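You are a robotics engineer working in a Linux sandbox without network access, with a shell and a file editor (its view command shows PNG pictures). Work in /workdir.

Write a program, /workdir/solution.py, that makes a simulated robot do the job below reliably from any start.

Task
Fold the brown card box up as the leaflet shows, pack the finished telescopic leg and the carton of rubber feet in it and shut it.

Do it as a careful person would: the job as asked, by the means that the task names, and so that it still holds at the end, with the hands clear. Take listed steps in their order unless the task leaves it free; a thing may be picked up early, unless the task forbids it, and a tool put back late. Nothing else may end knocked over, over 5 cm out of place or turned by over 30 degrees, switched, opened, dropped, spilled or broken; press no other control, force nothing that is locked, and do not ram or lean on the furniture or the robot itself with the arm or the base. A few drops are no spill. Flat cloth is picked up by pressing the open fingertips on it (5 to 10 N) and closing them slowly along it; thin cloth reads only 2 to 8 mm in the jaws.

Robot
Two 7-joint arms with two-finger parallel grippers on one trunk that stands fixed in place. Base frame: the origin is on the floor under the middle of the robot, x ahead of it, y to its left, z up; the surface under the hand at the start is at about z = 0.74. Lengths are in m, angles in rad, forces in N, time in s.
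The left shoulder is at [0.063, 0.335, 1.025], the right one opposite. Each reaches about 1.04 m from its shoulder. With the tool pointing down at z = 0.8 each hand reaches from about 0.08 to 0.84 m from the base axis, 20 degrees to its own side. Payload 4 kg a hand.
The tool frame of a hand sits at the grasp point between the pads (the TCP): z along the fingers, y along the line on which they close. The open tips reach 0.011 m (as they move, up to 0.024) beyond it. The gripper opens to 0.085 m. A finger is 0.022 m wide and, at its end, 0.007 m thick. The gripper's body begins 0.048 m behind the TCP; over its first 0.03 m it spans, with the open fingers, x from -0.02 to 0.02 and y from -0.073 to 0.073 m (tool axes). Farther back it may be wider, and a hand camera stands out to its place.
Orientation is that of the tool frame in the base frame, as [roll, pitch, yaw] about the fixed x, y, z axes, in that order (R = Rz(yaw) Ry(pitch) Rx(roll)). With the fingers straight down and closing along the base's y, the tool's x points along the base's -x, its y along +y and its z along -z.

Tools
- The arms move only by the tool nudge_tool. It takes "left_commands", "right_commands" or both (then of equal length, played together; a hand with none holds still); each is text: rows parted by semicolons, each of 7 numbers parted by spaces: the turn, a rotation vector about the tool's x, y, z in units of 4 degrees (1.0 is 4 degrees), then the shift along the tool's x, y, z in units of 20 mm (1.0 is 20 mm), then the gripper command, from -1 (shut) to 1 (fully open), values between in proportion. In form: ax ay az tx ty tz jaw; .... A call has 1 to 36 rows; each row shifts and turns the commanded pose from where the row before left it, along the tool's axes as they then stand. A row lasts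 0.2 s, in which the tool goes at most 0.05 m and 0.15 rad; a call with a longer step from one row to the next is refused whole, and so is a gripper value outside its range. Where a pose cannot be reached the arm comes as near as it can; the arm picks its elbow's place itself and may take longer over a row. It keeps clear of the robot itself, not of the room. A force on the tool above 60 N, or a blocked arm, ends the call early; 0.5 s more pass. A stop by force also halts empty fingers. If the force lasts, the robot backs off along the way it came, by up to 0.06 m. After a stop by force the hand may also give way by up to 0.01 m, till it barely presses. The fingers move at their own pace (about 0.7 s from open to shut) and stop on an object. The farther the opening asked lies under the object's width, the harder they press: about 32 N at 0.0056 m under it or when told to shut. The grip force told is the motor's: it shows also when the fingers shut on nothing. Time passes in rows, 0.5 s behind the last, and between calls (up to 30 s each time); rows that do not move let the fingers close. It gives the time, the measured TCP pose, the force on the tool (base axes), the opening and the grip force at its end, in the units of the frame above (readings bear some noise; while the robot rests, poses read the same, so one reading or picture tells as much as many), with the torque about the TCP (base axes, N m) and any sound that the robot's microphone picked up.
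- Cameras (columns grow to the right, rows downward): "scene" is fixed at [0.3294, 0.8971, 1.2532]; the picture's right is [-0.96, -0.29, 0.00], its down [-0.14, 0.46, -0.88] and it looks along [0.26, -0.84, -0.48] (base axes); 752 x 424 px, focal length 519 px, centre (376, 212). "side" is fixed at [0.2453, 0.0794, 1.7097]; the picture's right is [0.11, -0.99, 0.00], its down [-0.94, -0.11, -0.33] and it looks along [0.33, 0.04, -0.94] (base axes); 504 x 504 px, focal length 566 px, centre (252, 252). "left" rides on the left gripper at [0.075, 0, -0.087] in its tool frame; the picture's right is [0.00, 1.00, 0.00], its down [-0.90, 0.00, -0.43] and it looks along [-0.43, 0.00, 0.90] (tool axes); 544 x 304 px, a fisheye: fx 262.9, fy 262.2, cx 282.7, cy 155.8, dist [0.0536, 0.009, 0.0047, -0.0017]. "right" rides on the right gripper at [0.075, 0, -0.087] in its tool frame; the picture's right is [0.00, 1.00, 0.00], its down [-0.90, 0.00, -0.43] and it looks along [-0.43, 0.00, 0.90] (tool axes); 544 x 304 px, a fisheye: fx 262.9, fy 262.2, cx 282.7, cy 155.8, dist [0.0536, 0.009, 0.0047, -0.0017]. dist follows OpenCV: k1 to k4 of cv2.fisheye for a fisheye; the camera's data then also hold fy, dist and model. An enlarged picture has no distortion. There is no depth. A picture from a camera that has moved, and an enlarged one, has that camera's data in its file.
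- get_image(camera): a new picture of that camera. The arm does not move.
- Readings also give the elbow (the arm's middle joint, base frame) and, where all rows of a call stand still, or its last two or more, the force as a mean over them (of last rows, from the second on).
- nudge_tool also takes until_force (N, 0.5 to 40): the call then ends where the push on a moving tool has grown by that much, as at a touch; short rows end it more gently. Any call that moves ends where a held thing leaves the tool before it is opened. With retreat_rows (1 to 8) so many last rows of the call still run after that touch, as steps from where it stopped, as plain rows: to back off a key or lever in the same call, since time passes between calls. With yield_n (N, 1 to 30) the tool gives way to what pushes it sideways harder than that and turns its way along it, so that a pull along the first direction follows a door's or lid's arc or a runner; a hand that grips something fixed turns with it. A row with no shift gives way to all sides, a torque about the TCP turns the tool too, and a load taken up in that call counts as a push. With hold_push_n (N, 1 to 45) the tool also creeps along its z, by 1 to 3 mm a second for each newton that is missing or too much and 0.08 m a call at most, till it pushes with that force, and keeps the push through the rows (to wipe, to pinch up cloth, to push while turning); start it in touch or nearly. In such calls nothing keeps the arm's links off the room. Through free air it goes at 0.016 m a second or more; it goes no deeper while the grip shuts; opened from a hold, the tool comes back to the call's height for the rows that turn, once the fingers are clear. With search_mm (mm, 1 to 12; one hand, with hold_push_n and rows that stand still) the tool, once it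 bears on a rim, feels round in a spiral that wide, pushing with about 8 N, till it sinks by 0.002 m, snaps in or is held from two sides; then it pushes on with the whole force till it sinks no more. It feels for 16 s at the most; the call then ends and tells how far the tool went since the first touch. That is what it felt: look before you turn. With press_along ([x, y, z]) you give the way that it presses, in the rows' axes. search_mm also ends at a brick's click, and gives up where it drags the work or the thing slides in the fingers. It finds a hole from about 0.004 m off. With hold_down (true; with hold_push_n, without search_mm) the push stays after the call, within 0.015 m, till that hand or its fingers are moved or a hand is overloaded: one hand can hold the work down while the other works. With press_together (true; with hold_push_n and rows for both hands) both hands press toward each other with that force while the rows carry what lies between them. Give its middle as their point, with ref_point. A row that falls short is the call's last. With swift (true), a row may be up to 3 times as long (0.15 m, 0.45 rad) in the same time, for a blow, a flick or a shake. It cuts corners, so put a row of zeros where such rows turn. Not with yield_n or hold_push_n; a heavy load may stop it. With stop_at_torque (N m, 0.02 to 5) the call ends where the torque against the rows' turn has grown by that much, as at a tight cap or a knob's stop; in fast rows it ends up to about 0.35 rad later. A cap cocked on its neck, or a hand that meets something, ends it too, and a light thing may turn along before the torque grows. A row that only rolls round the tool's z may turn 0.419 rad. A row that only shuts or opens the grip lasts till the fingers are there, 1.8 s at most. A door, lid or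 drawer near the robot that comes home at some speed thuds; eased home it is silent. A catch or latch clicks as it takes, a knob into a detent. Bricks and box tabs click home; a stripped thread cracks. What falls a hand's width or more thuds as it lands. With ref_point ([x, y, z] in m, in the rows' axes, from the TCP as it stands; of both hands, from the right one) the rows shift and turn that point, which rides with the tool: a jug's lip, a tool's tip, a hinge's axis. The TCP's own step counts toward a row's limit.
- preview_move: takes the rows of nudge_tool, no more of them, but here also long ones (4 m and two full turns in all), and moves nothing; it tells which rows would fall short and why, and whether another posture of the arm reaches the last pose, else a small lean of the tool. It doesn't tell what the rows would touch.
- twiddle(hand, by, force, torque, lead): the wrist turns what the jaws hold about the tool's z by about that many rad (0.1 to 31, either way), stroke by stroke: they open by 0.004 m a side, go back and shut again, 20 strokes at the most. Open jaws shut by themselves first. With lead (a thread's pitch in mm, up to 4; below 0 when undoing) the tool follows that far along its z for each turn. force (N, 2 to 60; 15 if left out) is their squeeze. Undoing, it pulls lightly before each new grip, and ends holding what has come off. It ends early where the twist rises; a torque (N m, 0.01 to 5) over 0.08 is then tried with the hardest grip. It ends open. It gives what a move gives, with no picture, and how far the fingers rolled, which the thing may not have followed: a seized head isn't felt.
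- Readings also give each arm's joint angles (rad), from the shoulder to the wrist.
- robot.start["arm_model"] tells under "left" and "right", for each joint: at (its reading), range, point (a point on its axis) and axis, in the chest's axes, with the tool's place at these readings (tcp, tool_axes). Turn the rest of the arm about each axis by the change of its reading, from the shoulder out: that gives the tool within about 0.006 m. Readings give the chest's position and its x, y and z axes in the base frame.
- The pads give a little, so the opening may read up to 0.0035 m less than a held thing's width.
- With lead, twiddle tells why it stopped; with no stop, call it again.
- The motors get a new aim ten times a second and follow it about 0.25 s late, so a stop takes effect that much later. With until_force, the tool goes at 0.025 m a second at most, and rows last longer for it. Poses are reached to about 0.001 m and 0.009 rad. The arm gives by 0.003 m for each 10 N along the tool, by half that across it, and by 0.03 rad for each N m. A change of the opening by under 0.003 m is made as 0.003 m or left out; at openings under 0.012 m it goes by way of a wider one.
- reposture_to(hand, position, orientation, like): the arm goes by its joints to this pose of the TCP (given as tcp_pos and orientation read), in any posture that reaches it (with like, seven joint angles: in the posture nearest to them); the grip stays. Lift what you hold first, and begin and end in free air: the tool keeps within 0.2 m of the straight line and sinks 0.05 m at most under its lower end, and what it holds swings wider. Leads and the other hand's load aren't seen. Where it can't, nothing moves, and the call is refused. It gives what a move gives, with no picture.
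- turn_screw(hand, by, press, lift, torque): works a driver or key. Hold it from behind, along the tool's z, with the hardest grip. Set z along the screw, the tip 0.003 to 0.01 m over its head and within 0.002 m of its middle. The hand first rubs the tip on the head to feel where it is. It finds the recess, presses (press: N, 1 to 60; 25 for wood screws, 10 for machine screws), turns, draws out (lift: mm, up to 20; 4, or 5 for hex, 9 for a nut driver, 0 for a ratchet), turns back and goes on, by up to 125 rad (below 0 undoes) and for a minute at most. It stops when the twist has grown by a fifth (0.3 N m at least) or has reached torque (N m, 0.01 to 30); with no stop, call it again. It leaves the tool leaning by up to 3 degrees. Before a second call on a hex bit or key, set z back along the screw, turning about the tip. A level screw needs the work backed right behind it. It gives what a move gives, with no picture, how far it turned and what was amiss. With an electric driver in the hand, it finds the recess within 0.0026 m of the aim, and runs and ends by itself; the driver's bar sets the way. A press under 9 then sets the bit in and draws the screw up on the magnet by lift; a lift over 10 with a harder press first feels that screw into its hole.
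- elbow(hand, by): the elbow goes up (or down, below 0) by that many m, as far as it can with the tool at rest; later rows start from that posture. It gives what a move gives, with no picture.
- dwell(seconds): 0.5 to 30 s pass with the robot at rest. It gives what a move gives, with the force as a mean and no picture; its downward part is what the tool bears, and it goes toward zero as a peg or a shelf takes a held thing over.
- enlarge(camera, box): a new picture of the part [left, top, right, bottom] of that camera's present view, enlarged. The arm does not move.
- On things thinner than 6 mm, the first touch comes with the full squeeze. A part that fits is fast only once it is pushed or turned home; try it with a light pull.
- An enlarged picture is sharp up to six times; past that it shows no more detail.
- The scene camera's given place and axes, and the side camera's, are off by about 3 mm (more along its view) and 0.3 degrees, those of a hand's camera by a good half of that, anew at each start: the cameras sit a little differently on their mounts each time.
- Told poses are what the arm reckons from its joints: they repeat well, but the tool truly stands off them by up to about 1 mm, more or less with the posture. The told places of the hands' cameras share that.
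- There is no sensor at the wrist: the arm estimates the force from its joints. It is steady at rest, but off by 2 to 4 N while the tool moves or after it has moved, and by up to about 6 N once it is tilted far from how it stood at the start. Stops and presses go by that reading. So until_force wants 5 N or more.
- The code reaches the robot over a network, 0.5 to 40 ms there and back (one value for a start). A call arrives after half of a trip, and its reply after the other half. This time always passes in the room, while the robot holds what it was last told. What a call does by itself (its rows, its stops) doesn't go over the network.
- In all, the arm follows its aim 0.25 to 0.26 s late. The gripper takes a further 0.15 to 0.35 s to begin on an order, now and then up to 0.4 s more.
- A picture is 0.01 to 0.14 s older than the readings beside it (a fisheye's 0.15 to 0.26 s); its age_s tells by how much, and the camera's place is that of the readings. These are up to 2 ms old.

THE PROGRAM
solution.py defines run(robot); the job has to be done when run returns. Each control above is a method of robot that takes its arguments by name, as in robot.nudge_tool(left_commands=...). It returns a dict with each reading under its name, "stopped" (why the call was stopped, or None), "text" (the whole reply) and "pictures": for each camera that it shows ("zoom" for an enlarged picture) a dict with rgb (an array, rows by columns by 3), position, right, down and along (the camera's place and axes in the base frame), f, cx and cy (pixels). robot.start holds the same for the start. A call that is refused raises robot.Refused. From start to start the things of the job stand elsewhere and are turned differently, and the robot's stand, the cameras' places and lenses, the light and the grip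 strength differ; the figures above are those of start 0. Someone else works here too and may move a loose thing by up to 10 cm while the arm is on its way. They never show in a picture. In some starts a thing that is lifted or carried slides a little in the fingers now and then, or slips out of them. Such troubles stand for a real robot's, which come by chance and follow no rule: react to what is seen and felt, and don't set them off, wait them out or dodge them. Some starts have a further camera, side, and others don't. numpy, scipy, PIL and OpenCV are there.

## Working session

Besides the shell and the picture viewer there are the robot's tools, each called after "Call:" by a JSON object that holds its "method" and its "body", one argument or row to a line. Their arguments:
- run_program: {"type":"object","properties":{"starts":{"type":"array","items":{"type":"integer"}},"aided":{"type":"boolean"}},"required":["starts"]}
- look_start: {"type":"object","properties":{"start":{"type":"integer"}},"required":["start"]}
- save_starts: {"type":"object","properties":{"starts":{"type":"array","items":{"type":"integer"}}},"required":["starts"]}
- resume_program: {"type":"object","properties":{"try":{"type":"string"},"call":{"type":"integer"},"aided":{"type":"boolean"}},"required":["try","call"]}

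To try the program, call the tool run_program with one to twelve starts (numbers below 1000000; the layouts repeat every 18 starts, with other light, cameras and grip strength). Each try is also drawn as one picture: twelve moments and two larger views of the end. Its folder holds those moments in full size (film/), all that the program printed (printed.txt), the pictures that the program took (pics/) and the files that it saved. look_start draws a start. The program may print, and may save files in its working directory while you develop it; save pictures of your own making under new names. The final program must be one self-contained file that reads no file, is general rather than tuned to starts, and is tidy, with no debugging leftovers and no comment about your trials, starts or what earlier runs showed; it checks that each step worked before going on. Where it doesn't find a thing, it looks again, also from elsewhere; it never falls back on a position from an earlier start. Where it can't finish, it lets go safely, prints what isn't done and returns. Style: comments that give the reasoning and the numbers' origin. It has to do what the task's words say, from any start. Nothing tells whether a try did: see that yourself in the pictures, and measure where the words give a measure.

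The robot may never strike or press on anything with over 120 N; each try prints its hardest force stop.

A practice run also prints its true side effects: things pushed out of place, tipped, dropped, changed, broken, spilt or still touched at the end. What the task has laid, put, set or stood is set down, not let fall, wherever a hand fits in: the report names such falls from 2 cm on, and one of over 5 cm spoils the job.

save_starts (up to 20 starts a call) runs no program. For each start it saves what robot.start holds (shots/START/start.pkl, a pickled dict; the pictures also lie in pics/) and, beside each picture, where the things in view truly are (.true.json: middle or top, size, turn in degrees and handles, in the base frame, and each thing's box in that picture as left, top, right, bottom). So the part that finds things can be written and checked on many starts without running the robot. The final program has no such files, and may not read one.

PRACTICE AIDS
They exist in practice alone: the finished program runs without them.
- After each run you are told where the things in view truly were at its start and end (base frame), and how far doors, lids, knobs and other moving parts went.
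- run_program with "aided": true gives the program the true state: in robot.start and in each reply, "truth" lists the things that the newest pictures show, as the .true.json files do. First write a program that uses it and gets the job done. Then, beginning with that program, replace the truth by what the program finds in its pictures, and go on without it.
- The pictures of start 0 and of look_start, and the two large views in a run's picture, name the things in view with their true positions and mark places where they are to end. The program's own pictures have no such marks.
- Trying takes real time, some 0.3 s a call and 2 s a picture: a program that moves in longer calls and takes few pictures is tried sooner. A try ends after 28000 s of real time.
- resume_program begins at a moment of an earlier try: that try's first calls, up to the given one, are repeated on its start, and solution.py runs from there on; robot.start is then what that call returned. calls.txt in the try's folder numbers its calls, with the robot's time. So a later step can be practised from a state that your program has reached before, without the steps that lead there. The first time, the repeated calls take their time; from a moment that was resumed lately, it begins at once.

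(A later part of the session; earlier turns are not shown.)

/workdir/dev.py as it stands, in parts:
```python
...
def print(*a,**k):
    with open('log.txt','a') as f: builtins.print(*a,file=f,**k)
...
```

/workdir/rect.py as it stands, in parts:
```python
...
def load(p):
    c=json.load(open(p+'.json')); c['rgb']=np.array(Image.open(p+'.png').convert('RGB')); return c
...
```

```bash
cd /workdir; python3 - <<'E'
import pickle,json,numpy as np
from scipy.spatial.transform import Rotation as Rot
np.set_printoptions(precision=3,suppress=True,linewidth=220)
for n in range(36):
    st=pickle.load(open(f'shots/{n}/start.pkl','rb')); P=st['pictures']
    t={k['name']:k for k in json.load(open(f'shots/{n}/pics/000_scene.true.json'))['things']}
    b=t['brown card box']; c=P['left']; R=Rot.from_euler('xyz',st['left_orientation']).as_matrix()
    s=P['scene']
    print(n,b['size'],b['foot_top_z'][0],b['centre'][:2],b['yaw']+90,'|',s.get('model'),s['rgb'].shape[:2],round(s['f']),np.array(s['position']).round(2),'|',c.get('model'),c['rgb'].shape[:2],round(c['f']),R.T@(np.array(c['position'])-st['left_tcp_pos']),(R.T@c['along']).round(2),'side' in P)
print(P['scene'].keys(),P['left'].keys())
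E
```

```text
0 [0.193, 0.133, 0.003] 0.74 [0.522, 0.211] 35.0 | None (424, 752) 519 [0.33 0.9  1.25] | fisheye (304, 544) 263 [ 0.076 -0.001 -0.086] [-0.43 -0.    0.9 ] True
1 [0.193, 0.133, 0.003] 0.74 [0.38, 0.163] 29.0 | None (424, 752) 582 [0.53 0.95 1.05] | fisheye (304, 544) 263 [ 0.075  0.001 -0.086] [-0.43  0.    0.9 ] True
2 [0.193, 0.133, 0.003] 0.74 [0.564, 0.173] 81.0 | None (424, 752) 563 [0.29 0.9  1.22] | fisheye (304, 544) 263 [ 0.075 -0.    -0.087] [-0.43  0.    0.9 ] True
3 [0.193, 0.133, 0.003] 0.74 [0.427, 0.155] 6.0 | None (424, 752) 582 [0.26 1.23 1.32] | fisheye (304, 544) 263 [ 0.075 -0.    -0.087] [-0.43  0.    0.9 ] True
4 [0.193, 0.133, 0.003] 0.74 [0.415, 0.147] 23.0 | None (424, 752) 582 [-0.09  1.13  1.12] | fisheye (304, 544) 263 [ 0.075  0.    -0.087] [-0.43  0.    0.9 ] True
5 [0.193, 0.133, 0.003] 0.74 [0.401, 0.141] 0.0 | None (424, 752) 582 [0.   1.2  1.23] | fisheye (304, 544) 263 [ 0.075 -0.001 -0.086] [-0.43  0.    0.9 ] True
6 [0.193, 0.133, 0.003] 0.74 [0.397, 0.184] -19.0 | None (424, 752) 576 [0.23 0.91 1.11] | fisheye (304, 544) 263 [ 0.076 -0.001 -0.086] [-0.43  0.    0.9 ] True
7 [0.193, 0.133, 0.003] 0.74 [0.394, 0.157] 60.0 | None (424, 752) 535 [0.07 0.87 1.26] | fisheye (304, 544) 263 [ 0.075 -0.001 -0.087] [-0.43  0.    0.9 ] True
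8 [0.193, 0.133, 0.003] 0.74 [0.463, 0.151] 9.0 | None (424, 752) 582 [0.28 0.92 1.09] | fisheye (304, 544) 263 [ 0.076 -0.001 -0.087] [-0.43  0.    0.9 ] True
9 [0.193, 0.133, 0.003] 0.74 [0.395, 0.182] -17.0 | None (424, 752) 566 [0.22 0.9  1.29] | fisheye (304, 544) 263 [ 0.076  0.    -0.087] [-0.43 -0.    0.9 ] True
10 [0.193, 0.133, 0.003] 0.74 [0.43, 0.217] 8.0 | None (424, 752) 582 [0.11 1.16 1.29] | fisheye (304, 544) 263 [ 0.074  0.    -0.086] [-0.43 -0.    0.9 ] True
11 [0.193, 0.133, 0.003] 0.74 [0.515, 0.115] 16.0 | None (424, 752) 582 [0.17 0.95 1.07] | fisheye (304, 544) 263 [ 0.075  0.001 -0.086] [-0.43 -0.    0.9 ] True
12 [0.193, 0.133, 0.003] 0.74 [0.535, 0.185] 55.0 | None (424, 752) 582 [0.01 1.25 1.3 ] | fisheye (304, 544) 263 [ 0.075 -0.    -0.086] [-0.43 -0.    0.9 ] True
13 [0.193, 0.133, 0.003] 0.74 [0.378, 0.11] 14.0 | None (424, 752) 527 [0.09 0.73 1.21] | fisheye (304, 544) 263 [ 0.075  0.    -0.087] [-0.43 -0.    0.9 ] True
14 [0.193, 0.133, 0.003] 0.74 [0.479, 0.122] 71.0 | None (424, 752) 582 [-0.01  0.83  1.06] | fisheye (304, 544) 263 [ 0.074 -0.    -0.087] [-0.43 -0.    0.9 ] True
15 [0.193, 0.133, 0.003] 0.74 [0.409, 0.184] 87.0 | None (424, 752) 536 [0.04 0.87 1.05] | fisheye (304, 544) 263 [ 0.074 -0.    -0.086] [-0.43 -0.    0.9 ] True
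16 [0.193, 0.133, 0.003] 0.74 [0.469, 0.199] -5.0 | None (424, 752) 582 [0.48 0.97 1.15] | fisheye (304, 544) 263 [ 0.075 -0.    -0.086] [-0.43 -0.    0.9 ] True
17 [0.193, 0.133, 0.003] 0.74 [0.527, 0.188] 83.0 | None (424, 752) 582 [-0.12  0.78  1.11] | fisheye (304, 544) 263 [ 0.075 -0.    -0.086] [-0.43 -0.    0.9 ] True
18 [0.193, 0.133, 0.003] 0.74 [0.522, 0.211] 35.0 | None (424, 752) 546 [0.36 0.92 1.18] | fisheye (304, 544) 263 [ 0.075 -0.001 -0.087] [-0.43  0.    0.9 ] True
19 [0.193, 0.133, 0.003] 0.74 [0.38, 0.163] 29.0 | None (424, 752) 582 [-0.23 -0.33  1.17] | fisheye (304, 544) 263 [ 0.075 -0.001 -0.086] [-0.43  0.    0.9 ] True
20 [0.193, 0.133, 0.003] 0.74 [0.565, 0.173] 81.0 | None (424, 752) 535 [0.11 0.81 1.2 ] | fisheye (304, 544) 263 [ 0.076  0.    -0.087] [-0.43  0.    0.9 ] True
21 [0.193, 0.133, 0.003] 0.74 [0.427, 0.155] 6.0 | None (424, 752) 582 [0.42 0.89 1.25] | fisheye (304, 544) 263 [ 0.074  0.    -0.087] [-0.43  0.    0.9 ] True
22 [0.193, 0.133, 0.003] 0.74 [0.415, 0.147] 23.0 | None (424, 752) 582 [0.24 1.24 1.17] | fisheye (304, 544) 263 [ 0.075 -0.001 -0.086] [-0.43 -0.    0.9 ] True
23 [0.193, 0.133, 0.003] 0.74 [0.401, 0.141] 0.0 | None (424, 752) 568 [0.06 0.77 1.21] | fisheye (304, 544) 263 [ 0.075 -0.001 -0.086] [-0.43  0.    0.9 ] True
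24 [0.193, 0.133, 0.003] 0.74 [0.397, 0.184] -19.0 | None (424, 752) 582 [-0.07  1.51  1.47] | fisheye (304, 544) 263 [ 0.076  0.    -0.086] [-0.43  0.    0.9 ] True
25 [0.193, 0.133, 0.003] 0.74 [0.394, 0.157] 60.0 | None (424, 752) 582 [-0.13  0.82  1.06] | fisheye (304, 544) 263 [ 0.075  0.001 -0.087] [-0.43  0.    0.9 ] True
26 [0.193, 0.133, 0.003] 0.74 [0.463, 0.151] 9.0 | None (424, 752) 582 [0.62 0.88 1.27] | fisheye (304, 544) 263 [ 0.074  0.    -0.087] [-0.43  0.    0.9 ] True
27 [0.193, 0.133, 0.003] 0.74 [0.395, 0.182] -17.0 | None (424, 752) 582 [0.13 0.92 1.18] | fisheye (304, 544) 263 [ 0.074 -0.    -0.086] [-0.43 -0.    0.9 ] True
28 [0.193, 0.133, 0.003] 0.74 [0.43, 0.217] 8.0 | None (424, 752) 494 [0.29 0.83 1.26] | fisheye (304, 544) 263 [ 0.076 -0.    -0.086] [-0.43  0.    0.9 ] True
29 [0.193, 0.133, 0.003] 0.74 [0.515, 0.115] 16.0 | None (424, 752) 582 [0.15 1.28 1.2 ] | fisheye (304, 544) 263 [ 0.075 -0.001 -0.087] [-0.43  0.    0.9 ] True
30 [0.193, 0.133, 0.003] 0.74 [0.535, 0.185] 55.0 | None (424, 752) 570 [0.26 0.96 1.25] | fisheye (304, 544) 263 [ 0.075  0.    -0.086] [-0.43 -0.    0.9 ] True
31 [0.193, 0.133, 0.003] 0.74 [0.378, 0.11] 14.0 | None (424, 752) 582 [0.31 0.84 1.05] | fisheye (304, 544) 263 [ 0.075 -0.    -0.086] [-0.43 -0.    0.9 ] True
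32 [0.193, 0.133, 0.003] 0.74 [0.48, 0.121] 71.0 | None (424, 752) 582 [-0.25  1.07  1.18] | fisheye (304, 544) 263 [ 0.075 -0.    -0.087] [-0.43  0.    0.9 ] True
33 [0.193, 0.133, 0.003] 0.74 [0.409, 0.184] 87.0 | None (424, 752) 582 [0.05 1.19 1.36] | fisheye (304, 544) 263 [ 0.074  0.    -0.087] [-0.43  0.    0.9 ] True
34 [0.193, 0.133, 0.003] 0.74 [0.469, 0.199] -5.0 | None (424, 752) 582 [0.4  0.93 1.26] | fisheye (304, 544) 263 [ 0.075 -0.001 -0.087] [-0.43  0.    0.9 ] True
35 [0.193, 0.133, 0.003] 0.74 [0.527, 0.189] 83.0 | None (424, 752) 579 [0.04 0.87 1.2 ] | fisheye (304, 544) 263 [ 0.075 -0.    -0.087] [-0.43 -0.    0.9 ] True
dict_keys(['position', 'right', 'down', 'along', 'f', 'cx', 'cy', 'age_s', 'rgb']) dict_keys(['position', 'right', 'down', 'along', 'f', 'cx', 'cy', 'fy', 'dist', 'model', 'age_s', 'rgb'])
```

```bash
cd /workdir && ls && cat dev.py
```

```text
__pycache__
dev.py
last.sh
m_scene0.png
m_scene1.png
m_side0.png
m_side1.png
mos.py
pics
rect.py
runs
shots
solution.py
start0
steps.py
steps_039.py
top.py
v1.png
v2.png
import numpy as np, time
from scipy.spatial.transform import Rotation as Rot, Slerp
from PIL import Image
np.set_printoptions(precision=4,suppress=True,linewidth=200)
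H=('left','right')
import builtins
def print(*a,**k):
    with open('log.txt','a') as f: builtins.print(*a,file=f,**k)
def rz(a): return Rot.from_euler('z',a,degrees=True).as_matrix()
def rax(ax,a): return Rot.from_rotvec(np.radians(a)*np.array(ax,float)/np.linalg.norm(ax)).as_matrix()
def unit(v): v=np.array(v,float); return v/np.linalg.norm(v)
def tool(z,x):
    z=unit(z); x=np.array(x,float); x=unit(x-z*(x@z)); return np.stack([x,np.cross(z,x),z],1)
def tip(w):  # reach of the tips beyond the TCP
    return np.interp(w,[0,0.02,0.04,0.06,0.085],[0.024,0.0238,0.022,0.0186,0.011])
class Rig:
    def __init__(s,robot):
        s.r=robot; s.truth={}; s.jaw={}; s.take(robot.start); s.cmd={}
        for h in H:
            s.cmd[h]=s.pose(h); s.jaw[h]=round(float(np.clip(s.last[h+'_gripper_width']/0.085*2-1,-1,1)),2)
            if s.jaw[h]<-0.9: s.jaw[h]=-1
    def take(s,r):
        if 'clock' in r: s.last=r
        t=r.get('truth')
        if t:
            if isinstance(t,dict): t=t.get('things',t)
            s.fresh=set()
            for k in t: n=k['name'].replace('brown card box ',''); s.truth[n]=k; s.fresh.add(n)
        return r
    def pose(s,h): return np.array(s.last[h+'_tcp_pos']),Rot.from_euler('xyz',s.last[h+'_orientation']).as_matrix()
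    def F(s,h): return np.array(s.last[h+'_contact_force'])
    def go(s,left=None,right=None,v=0.15,w=0.6,pad=0,**kw):
        """each: list of (p,R,jaw); equal lengths"""
        way={h:x for h,x in (('left',left),('right',right)) if x is not None}
        way={h:(x if isinstance(x,list) else [x]) for h,x in way.items()}
        cur={h:s.cmd[h] for h in way}; seq={h:[] for h in way}; jaw=dict(s.jaw)
        for i in range(len(next(iter(way.values())))):
            n=1; tg={}
            for h in way:
                p,R,*j=way[h][i]; p=cur[h][0] if p is None else np.array(p,float); R=cur[h][1] if R is None else R
                if j and j[0] is not None: jaw[h]=j[0]
                rv=Rot.from_matrix(cur[h][1].T@R).as_rotvec(); tg[h]=(p,R,rv)
                n=max(n,int(np.ceil(np.linalg.norm(p-cur[h][0])/(v*0.2)-1e-6)),int(np.ceil(np.linalg.norm(rv)/(w*0.2)-1e-6)))
            for h in way:
                p,R,rv=tg[h]
                for k in range(1,n+1): seq[h].append((cur[h][0]+(p-cur[h][0])*k/n,cur[h][1]@Rot.from_rotvec(rv*k/n).as_matrix(),jaw[h]))
                cur[h]=(p,R)
        for h in way: seq[h]+= [seq[h][-1]]*pad
        N=len(next(iter(seq.values())))
        for a in range(0,N,36):
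            args={}
            for h in way:
                p0,R0=s.base(h); rows=[]
                for p,R,j in seq[h][a:a+36]:
                    rows.append(' '.join('%.4f'%x for x in [*(Rot.from_matrix(R0.T@R).as_rotvec()/np.radians(4)),*(R0.T@(p-p0)/0.02),j])); p0,R0=p,R
                args[h+'_commands']='; '.join(rows); s.cmd[h]=(p0,R0); s.jaw[h]=j
            t=time.time(); r=s.take(s.r.nudge_tool(**args,**kw)); s.dt=time.time()-t
            ex=[l for l in r['text'].split('\n') if not l.startswith(('clock','left_','right_','chest','left joints','right joints','stopped'))]
            if ex: print('  TEXT',' | '.join(ex)[:400])
            if r['stopped'] or 'hold_push_n' in kw or 'out of reach' in r['text']:
                for h in H: s.cmd[h]=s.pose(h)
            if r['stopped']: print('  STOP',r['stopped'][11:60]); break
        return r
    def base(s,h): return s.cmd[h]
    def box(s):
        b=s.truth['brown card box']; return np.array([*b['centre'][:2],0.74]),rz(b['yaw']+90)
    def look(s,cam='side'): return s.take(s.r.get_image(camera=cam))
    def show(s,tag=''):
        b=s.truth.get('brown card box')
        ab=lambda n:''.join(w[0] for w in n.split())
        f=lambda v:' '.join('%.1f'%x for x in v)
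        o,B=s.frame if hasattr(s,'frame') else s.box()
        print(tag,*['%s(%s)F(%s)'%(h[0].upper(),f(B.T@(s.pose(h)[0]+s.pose(h)[1][:,2]*tip(s.last[h+'_gripper_width'])-o)*1000),' '.join('%.0f'%x for x in B.T@s.F(h))) for h in H],
          'box',*(B.T@(np.array(b['centre'])-o)*1000).round().astype(int),int(b['yaw']+90),b['tilt'],' '.join('%s=%.1f'%(ab(n),t['now']) for n,t in sorted(s.truth.items()) if 'now' in t and n in s.fresh and abs(t['now'])>0.5 and not any(k in n for k in getattr(s,'mute',()))))
    def zoom(s,cam,P,size,name):
        from rect import proj
        c=s.r.start['pictures'].get(cam) or s.look(cam)['pictures'][cam]
        q=proj(c,np.array(P)); d=c['f']*size/2/np.linalg.norm(np.array(P)-c['position']); h,w=c['rgb'].shape[:2]
        dx=d*w/h
        r=s.take(s.r.enlarge(camera=cam,box=[int(max(0,q[0]-dx)),int(max(0,q[1]-d)),int(min(w,q[0]+dx)),int(min(h,q[1]+d))]))
        Image.fromarray(r['pictures']['zoom']['rgb']).save(name+'.png')

class Arm:
    def __init__(s,m,chest,axes):
        A=np.array(axes).T
        s.at=np.array(m['at']); s.lim=np.array(m['range']); s.pt=np.array(m['point'])@A.T+chest; s.ax=np.array(m['axis'])@A.T
        s.ax/=np.linalg.norm(s.ax,axis=1)[:,None]
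        s.tcp=A@np.array(m['tcp'])+chest; s.R=Rot.from_matrix(A@np.array(m['tool_axes']).T).as_matrix()
    def fk(s,q):
        Rs=Rot.from_rotvec(s.ax*(np.array(q)-s.at)[:,None]).as_matrix()
        R=np.eye(3); t=np.zeros(3); P=[];A=[]
        for i in range(7):
            P.append(R@s.pt[i]+t); A.append(R@s.ax[i]); t=t+R@(s.pt[i]-Rs[i]@s.pt[i]); R=R@Rs[i]
        return R@s.tcp+t,R@s.R,np.array(P),np.array(A)
    def ik(s,p,R,q0,wt=np.array([.3,.3,1,.3,.6,.3,.05]),it=80):
        q=np.array(q0,float)
        for k in range(it):
            p1,R1,P,A=s.fk(q)
            e=np.r_[p-p1,0.3*Rot.from_matrix(R@R1.T).as_rotvec()]
            J=np.vstack([np.cross(A,p1-P).T,0.3*A.T]); Ji=J.T@np.linalg.inv(J@J.T+1e-5*np.eye(6))
            mid=s.lim.mean(1); half=(s.lim[:,1]-s.lim[:,0])/2; x=(q-mid)/half
            gr=-(wt*x+2*x**7)*0.3*(k<it-8)
            d=Ji@e+gr-Ji@(J@gr); q=np.clip(q+d*min(1,0.4/np.abs(d).max()),s.lim[:,0],s.lim[:,1])
        return q,np.linalg.norm(e)
    def best(s,p,R):
        out=[]
        az=np.arctan2(*(p-0.31*R[:,2]-s.pt[1])[[1,0]])*s.ax[0][2]
        for j7 in (-2,0,2):
            q,e=s.ik(p,R,[az,0.5,0,1.5,0,1.2,j7],it=50)
            x=(q-s.lim.mean(1))/((s.lim[:,1]-s.lim[:,0])/2)
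            out.append((e*1000+np.abs(x).max()+0.3*abs(x[2]),tuple(q)))
        return np.array(min(out)[1]),min(out)[0]
def arms():
    import pickle
    st=pickle.load(open('/workdir/shots/0/start.pkl','rb'))
    return {h:Arm(st['arm_model'][h],np.array(st['chest position']),st['chest axes']) for h in H}
ARM=arms()
def repose(s,h,p,R,q=None):
    if q is None: q,c=ARM[h].best(p,R)
    r=s.take(s.r.reposture_to(hand=h,position=[float(x) for x in p],orientation=[float(x) for x in Rot.from_matrix(R).as_euler('xyz')],like=[float(x) for x in q]))
    s.cmd[h]=(np.array(p),R)
    print('  repose',h,q.round(2),np.array(r[h+'_joint angles']).round(2),r['stopped'],((s.pose(h)[0]-p)*1000).round(1))
Rig.repose=repose
def links(s,h):
    p,R,P,A=ARM[h].fk(s.last[h+'_joint angles']); return np.array([P[1],P[3],P[5],p])
def segd(a,b):
    t=np.linspace(0,1,25)[:,None]; A=a[0]+t*(a[1]-a[0]); B=b[0]+t*(b[1]-b[0]); return np.linalg.norm(A[:,None]-B[None],axis=2).min()
def gap(s):
    L,R=links(s,'left'),links(s,'right'); D=np.array([[segd(L[i:i+2],R[j:j+2]) for j in range(3)] for i in range(3)])
    return D
def arms_(s,tag=''):
    print(tag,*['%s q%s e%s'%(h[0],np.round(s.last[h+'_joint angles'],2),np.round(s.last[h+'_elbow'],2)) for h in H],'D',(gap(s)*1000).round().astype(int).tolist())
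Rig.arms=arms_
```

```bash
cd /workdir && cat steps.py
```

```text
from dev import *
HAND={1:'left',-1:'right'}
PIV={'left side':(0,96.5),'right side':(0,-96.5),'back wall':(66.5,0),'front wall':(-66.5,0)}
class Job(Rig):
    def see(s,pic=False):
        if pic: s.look()
        b=s.truth['brown card box']; a=np.radians(b['yaw']+90); c=np.array(b['centre'][:2])
        m=[(PIV[n],s.truth[n]['pivot'][:2]) for n in PIV if n in s.fresh]+[((0,0),c)]
        if len(m)>=4:
            A=np.array([x[0] for x in m])/1000; Q=np.array([x[1] for x in m]); am,qm=A.mean(0),Q.mean(0); A=A-am; Q=Q-qm
            a=np.arctan2((A[:,0]*Q[:,1]-A[:,1]*Q[:,0]).sum(),(A*Q).sum()); c=qm-rz(np.degrees(a))[:2,:2]@am
        s.frame=(np.array([*c,0.74]),rz(np.degrees(a))); s.U,s.V,s.Z=s.frame[1].T
    def ang(s,n): return s.truth[n]['now']
    def W(s,u,v,z): return s.frame[0]+s.frame[1]@np.array([u,v,z])/1000
    def T(s,p,R,gap=0):
        """tip-centre pose in box frame (mm) -> TCP pose"""
        R=s.frame[1]@R; return (s.W(*p)-R[:,2]*tip(gap/1000),R,gap/42.5-1)
    def tipat(s,h):
        p,R=s.pose(h); return s.frame[1].T@(p+R[:,2]*tip(s.last[h+'_gripper_width'])-s.frame[0])*1000
    def mv(s,h,way,**k): return s.go(**{h:way},**k)
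    def rel(s,h,d,**k): return s.mv(h,(s.cmd[h][0]+s.frame[1]@np.array(d)/1000,None),**k)
    def wait(s,t): s.take(s.r.dwell(seconds=t))
    def hold(s,h,u,v,R,n=25):
        s.mv(h,[s.T((u,v,90),R),s.T((u,v,14),R)])
        s.mv(h,s.T((u,v,-5),R),until_force=8,v=0.015)
        s.mv(h,(None,None),pad=4,hold_push_n=n,hold_down=True,press_along=list(s.cmd[h][1].T@[0,0,-1.]))
    def up(s,h,z=110):
        p=s.tipat(h); s.rel(h,(0,0,max(0,z-p[2])))
X,Y,Z=np.eye(3)
def holdR(sg): return tool(rax(X,-20*sg)@-Z,sg*Y)
def c(a): return np.cos(np.radians(a))
def sn(a): return np.sin(np.radians(a))
def pry(g,h,R,hinge,out,L,a0,angles,press=7,half=11):
    """closed finger beside the edge; returns path function"""
    hinge=np.array(hinge,float); out=np.array(out,float)
    arc=lambda a,r,off=0:hinge+out*(r*c(a)+off*sn(a))+Z*(r*sn(a)-off*c(a))
    p=hinge+out*(L+half+7); p[2]=0
    z=g.tipat(h)[2]
    g.mv(h,[g.T(p+Z*max(z,25),R),g.T(p+Z*7,R)])
    g.mv(h,g.T(p-Z*6,R),until_force=6,v=0.01)
    g.rel(h,(0,0,0.3)); g.rel(h,-out*20,until_force=5,v=0.01); g.show('edge')
    d=g.tipat(h)-arc(a0,L,1.5)
    P=lambda a:g.T(arc(a,L-press,1.5)+d,R)
    g.mv(h,P(a0),v=0.02)
    g.mv(h,[P(a) for a in angles],v=0.025); g.show('pry')
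    return arc
def side(g,sg):
    h=HAND[sg]; R=tool(-Z,sg*Y); name=h+' side'; L=53.5
    out=np.array([0,sg*11,0])
    g.mv(h,g.T((0,sg*168,80),R))
    pry(g,h,R,(0,sg*96.5,1.5),sg*Y,L,0,(4,8,12,16,20,24,28),press=8); g.rel(h,(0,sg*12,3)); g.show('set')
    arc=pry(g,h,R,(0,sg*96.5,1.5),sg*Y,L,5,range(10,61,5),press=6)
    g.mv(h,[g.T(arc(a,r,1.5)+out,R) for a,r in ((70,44),(80,42),(90,42),(100,42),(110,42),(120,42),(130,42),(140,42),(147,42),(154,42))],v=0.05); g.wait(6); g.show('fold')
    g.mv(h,[g.T(arc(a,38,1.5)+out,R) for a in (140,120,100,80,70)],v=0.08); g.show('free')
    g.up(h)
def ear(g,sg,e,phi=150):
    h=HAND[sg]; R=tool(-Z,X); G=62; z=18; r=45
    def P(a,gap):
        a_=np.radians(a); cu=r*np.cos(a_)+1.5*np.sin(a_); cv=-r*np.sin(a_)+1.5*np.cos(a_)
        back=10*np.clip((100-a)/20,0,1)
        return g.T((e*(63.5+cu+11),sg*(96.5+cv+back+gap/2),z),R,gap)
    p0=P(-42,G); g.mv(h,[(p0[0]+[0,0,0.075],*p0[1:]),p0])
    g.mv(h,[P(a,G) for a in range(-30,91,10)],v=0.08); g.show('ear90')
    g.mv(h,[P(a,G) for a in range(100,121,10)],v=0.08); g.show('ear120')
    gap=lambda a:r*np.sin(np.radians(a))+3
    g.mv(h,[P(a,gap(a)) for a in np.linspace(125,phi,4)],v=0.04); g.wait(5); g.show('ear150')
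    g.mv(h,[P(120,G)],v=0.05,pad=3)
    g.mv(h,[P(a,G) for a in range(110,60,-10)],v=0.08); g.up(h,80); g.show('free')
def edgepry(g,h,R,hinge,rad,push,r,a0,angles,press):
    """hinge: point at the end of the crease; rad: flat direction of panel; push: toward the card"""
    p=np.array(hinge,float)+rad*r*c(a0)-push*18; p[2]=0
    g.mv(h,[g.T(p+Z*max(g.tipat(h)[2],25),R),g.T(p+Z*7,R)])
    g.mv(h,g.T(p-Z*6,R),until_force=6,v=0.01)
    g.rel(h,(0,0,0.3)); g.rel(h,push*20,until_force=5,v=0.01); g.show('edge')
    p0=g.tipat(h)+push*press
    P=lambda a:g.T(p0+rad*r*(c(a)-c(a0))+Z*r*(sn(a)-sn(a0)),R)
    g.mv(h,P(a0),v=0.02)
    g.mv(h,[P(a) for a in angles],v=0.025); g.show('pry')
    return P
def rollpose(g,th,rho,r,tau,gap,v=0):
    d=lambda a:np.array([-c(a),0,sn(a)])
    a=th+rho; p=np.array([-66.5,v,1.5])+53.2*d(th)+6.3*d(th+rho/2)+r*d(a)+1.5*d(a-90)
    y=np.array([c(tau),0,sn(tau)]); k=np.clip((190-a-tau)/20,0,1)
    return g.T(p-y*(gap/2+7*k),rax(Y,-tau)@tool(-Z,-Y),gap)

def front(g):
    R=tool(-Z,-Y); h='right'
    g.mv('right',[g.T((0,-30,90),holdR(-1)),g.T((-111,-116,110),R)])
    HR=tool(rax(Y,20)@-Z,X)
    g.hold('left',-44,10,HR,40); g.see(1)
    P=edgepry(g,h,R,(-66.5,-98,0),-X,Y,47,0,(5,10,15,20,25,30),12); g.wait(2)
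    g.mv(h,[P(a) for a in (20,10)],v=0.04); g.rel(h,-Y*19,v=0.04); g.show('set'); g.see()
    P=edgepry(g,h,R,(-66.5,-98,0),-X,Y,44,6,range(10,81,5),11)
    g.wait(4)
    g.mv(h,[P(a) for a in (70,60,50,45)],v=0.04); g.rel(h,-Y*19,v=0.04); g.show('set')
    g.up('left',30); g.mv('left',[g.T((42,0,30),HR),g.T((42,0,14),HR)])
    g.mv('left',g.T((42,0,-5),HR),until_force=8,v=0.015)
    g.mv('left',(None,None),pad=4,hold_push_n=30,hold_down=True,press_along=list(g.cmd['left'][1].T@[0,0,-1.]))
    g.see(1)

def setframe(g,x,y,a):
    g.frame=(np.array([x,y,0.74]),rz(a)); g.U,g.V,g.Z=g.frame[1].T
def seelid(g,pic=False):
    """frame from the lid's creases while the lid lies flat"""
    if pic: g.look()
    t=g.truth; p=np.array(t['lid']['pivot'][:2]); q=np.array(t['lid flap']['pivot'][:2]); a=np.arctan2(*(q-p)[::-1])
    setframe(g,*(p-0.1197*np.array([np.cos(a),np.sin(a)])),np.degrees(a))
def fold(g,h,R,hinge,out,L,peak,r=38):
    o=out*11
    g.mv(h,g.T(np.array(hinge)+out*(L+18)+Z*80,R))
    pry(g,h,R,hinge,out,L,0,(4,8,12,16,20,24,28),press=8); g.rel(h,out*12+Z*3); g.show('set')
    arc=pry(g,h,R,hinge,out,L,5,range(10,61,5),press=6)
    g.mv(h,[g.T(arc(a,r,1.5)+o,R) for a in np.linspace(70,peak,9)],v=0.05); g.wait(6); g.show('fold')
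    g.mv(h,[g.T(arc(a,r-4,1.5)+o,R) for a in np.linspace(peak-10,45,5)],v=0.08); g.show('free')
    g.up(h)
H0=np.array([66.5,0,1.5])
dd=lambda a:np.array([c(a),0,sn(a)])
def rockdown(g,x=0.43,y=0.21,a3=35):
    R=tool(-Z,-Y); h='right'
    P=lambda a,z,gap:g.T(H0+rax(Y,a)@(np.array([-63,-20,z])-H0),rax(Y,a)@R,gap)
    g.mv(h,[P(31,100,40)],pad=2); g.mv(h,P(31,28,40)); g.mv(h,P(31,28,0),pad=5)
    g.mv(h,[P(a,28,0) for a in (20,10,0)],v=0.06)
    setframe(g,x,y,a3)
    g.mv(h,g.T((-63,-20,28),R,0),v=0.06,w=0.3)
    g.mv(h,(None,None,-0.3),pad=4); g.up(h,90); g.see(1); g.show('down')
def brace(g):
    HR=tool(rax(X,42)@-Z,-Y); h='right'
    g.mv(h,g.T((-61,-81,90),HR),pad=2); g.mv(h,g.T((-61,-81,72),HR))
    g.mv(h,g.T((-61,-81,55),HR),until_force=6,v=0.015)
    g.mv(h,(None,None),pad=4,hold_push_n=15,hold_down=True,press_along=list(g.cmd[h][1].T@[0,0,-1.])); g.see(1); g.show('held')
def close(g):
    st=g.show
    def fork(b,l,r,tau,d=(0,0,0)):
        B=H0+53.2*dd(b)+r*dd(b+l)+1.5*dd(b+l-90)-Y*10+d
        return g.T(B+42.5*dd(-tau),rax(Y,tau)@tool(-Z,Y),85)
    h='left'
    g.mv(h,[fork(34,0,122,10,(40,0,90)),fork(34,0,122,15,(35,0,-15))]); g.arms()
    g.mv(h,[fork(b,0,122,t,(13,0,-15)) for b,t in ((34,15),(42,15),(50,16),(58,18),(66,20),(74,23),(82,26),(90,28))],v=0.08); st('b90'); g.arms()
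    g.mv(h,[fork(90,l,r,t,(x,0,0)) for l,r,x,t in ((10,104,9,30),(20,99,7,32),(30,94,5,34),(38,89,3,35))],v=0.06); st('l38')
    g.zoom('scene',g.W(20,0,80),0.25,'a')
    R=rax(Y,-20)@tool(-Z,-Y)
    def F(l,f,r,d=(0,0,0)):
        p=H0+53.2*Z+122.8*dd(90+l)+r*dd(90+l+f)+1.5*dd(l+f)-Y*10+d
        return g.T(p-9*dd(20),R)
    g.mv(h,[fork(90,l,r,35,(x,0,0)) for l,r,x in ((50,82,1),(57,78,0),(63,75.5,0))],v=0.06); st('l63'); g.arms()
    g.rel('right',(0,-5,22),v=0.05); g.cmd['right']=g.pose('right'); st('off'); g.see()
    g.mv('right',[g.T((-80,-105,85),tool(rax(X,42)@-Z,-Y)),g.T((-115,-100,100),R),F(63,57,27,(-35,0,5))]); st('pre'); g.arms(); g.see()
    for u,z in ((-76,94),(-68,86),(-58,81),(-47,80)): g.mv('right',g.T((u,-10,z),R),v=0.04); st('f%d'%u)
    g.zoom('scene',g.W(20,0,80),0.25,'b')
    for l,u,z in ((67,-48,74),(71,-50,68),(76,-53,65)): g.go(left=fork(90,l,75.5,35-(l-63)),right=g.T((u,-10,z),R),v=0.03); st('l%d'%l)
    g.zoom('scene',g.W(20,0,80),0.25,'c')
    g.rel('right',(-30,0,15)); st('out')
    for l in (78,84,90,94): g.mv(h,fork(90,l,75.5,35-(l-63)),v=0.03); st('l%d'%l)
    g.wait(5); g.rel(h,(6,0,6)); st('rel'); g.rel(h,(10,0,60)); g.wait(15); st('free')
    g.zoom('scene',g.W(20,0,80),0.25,'d')
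```

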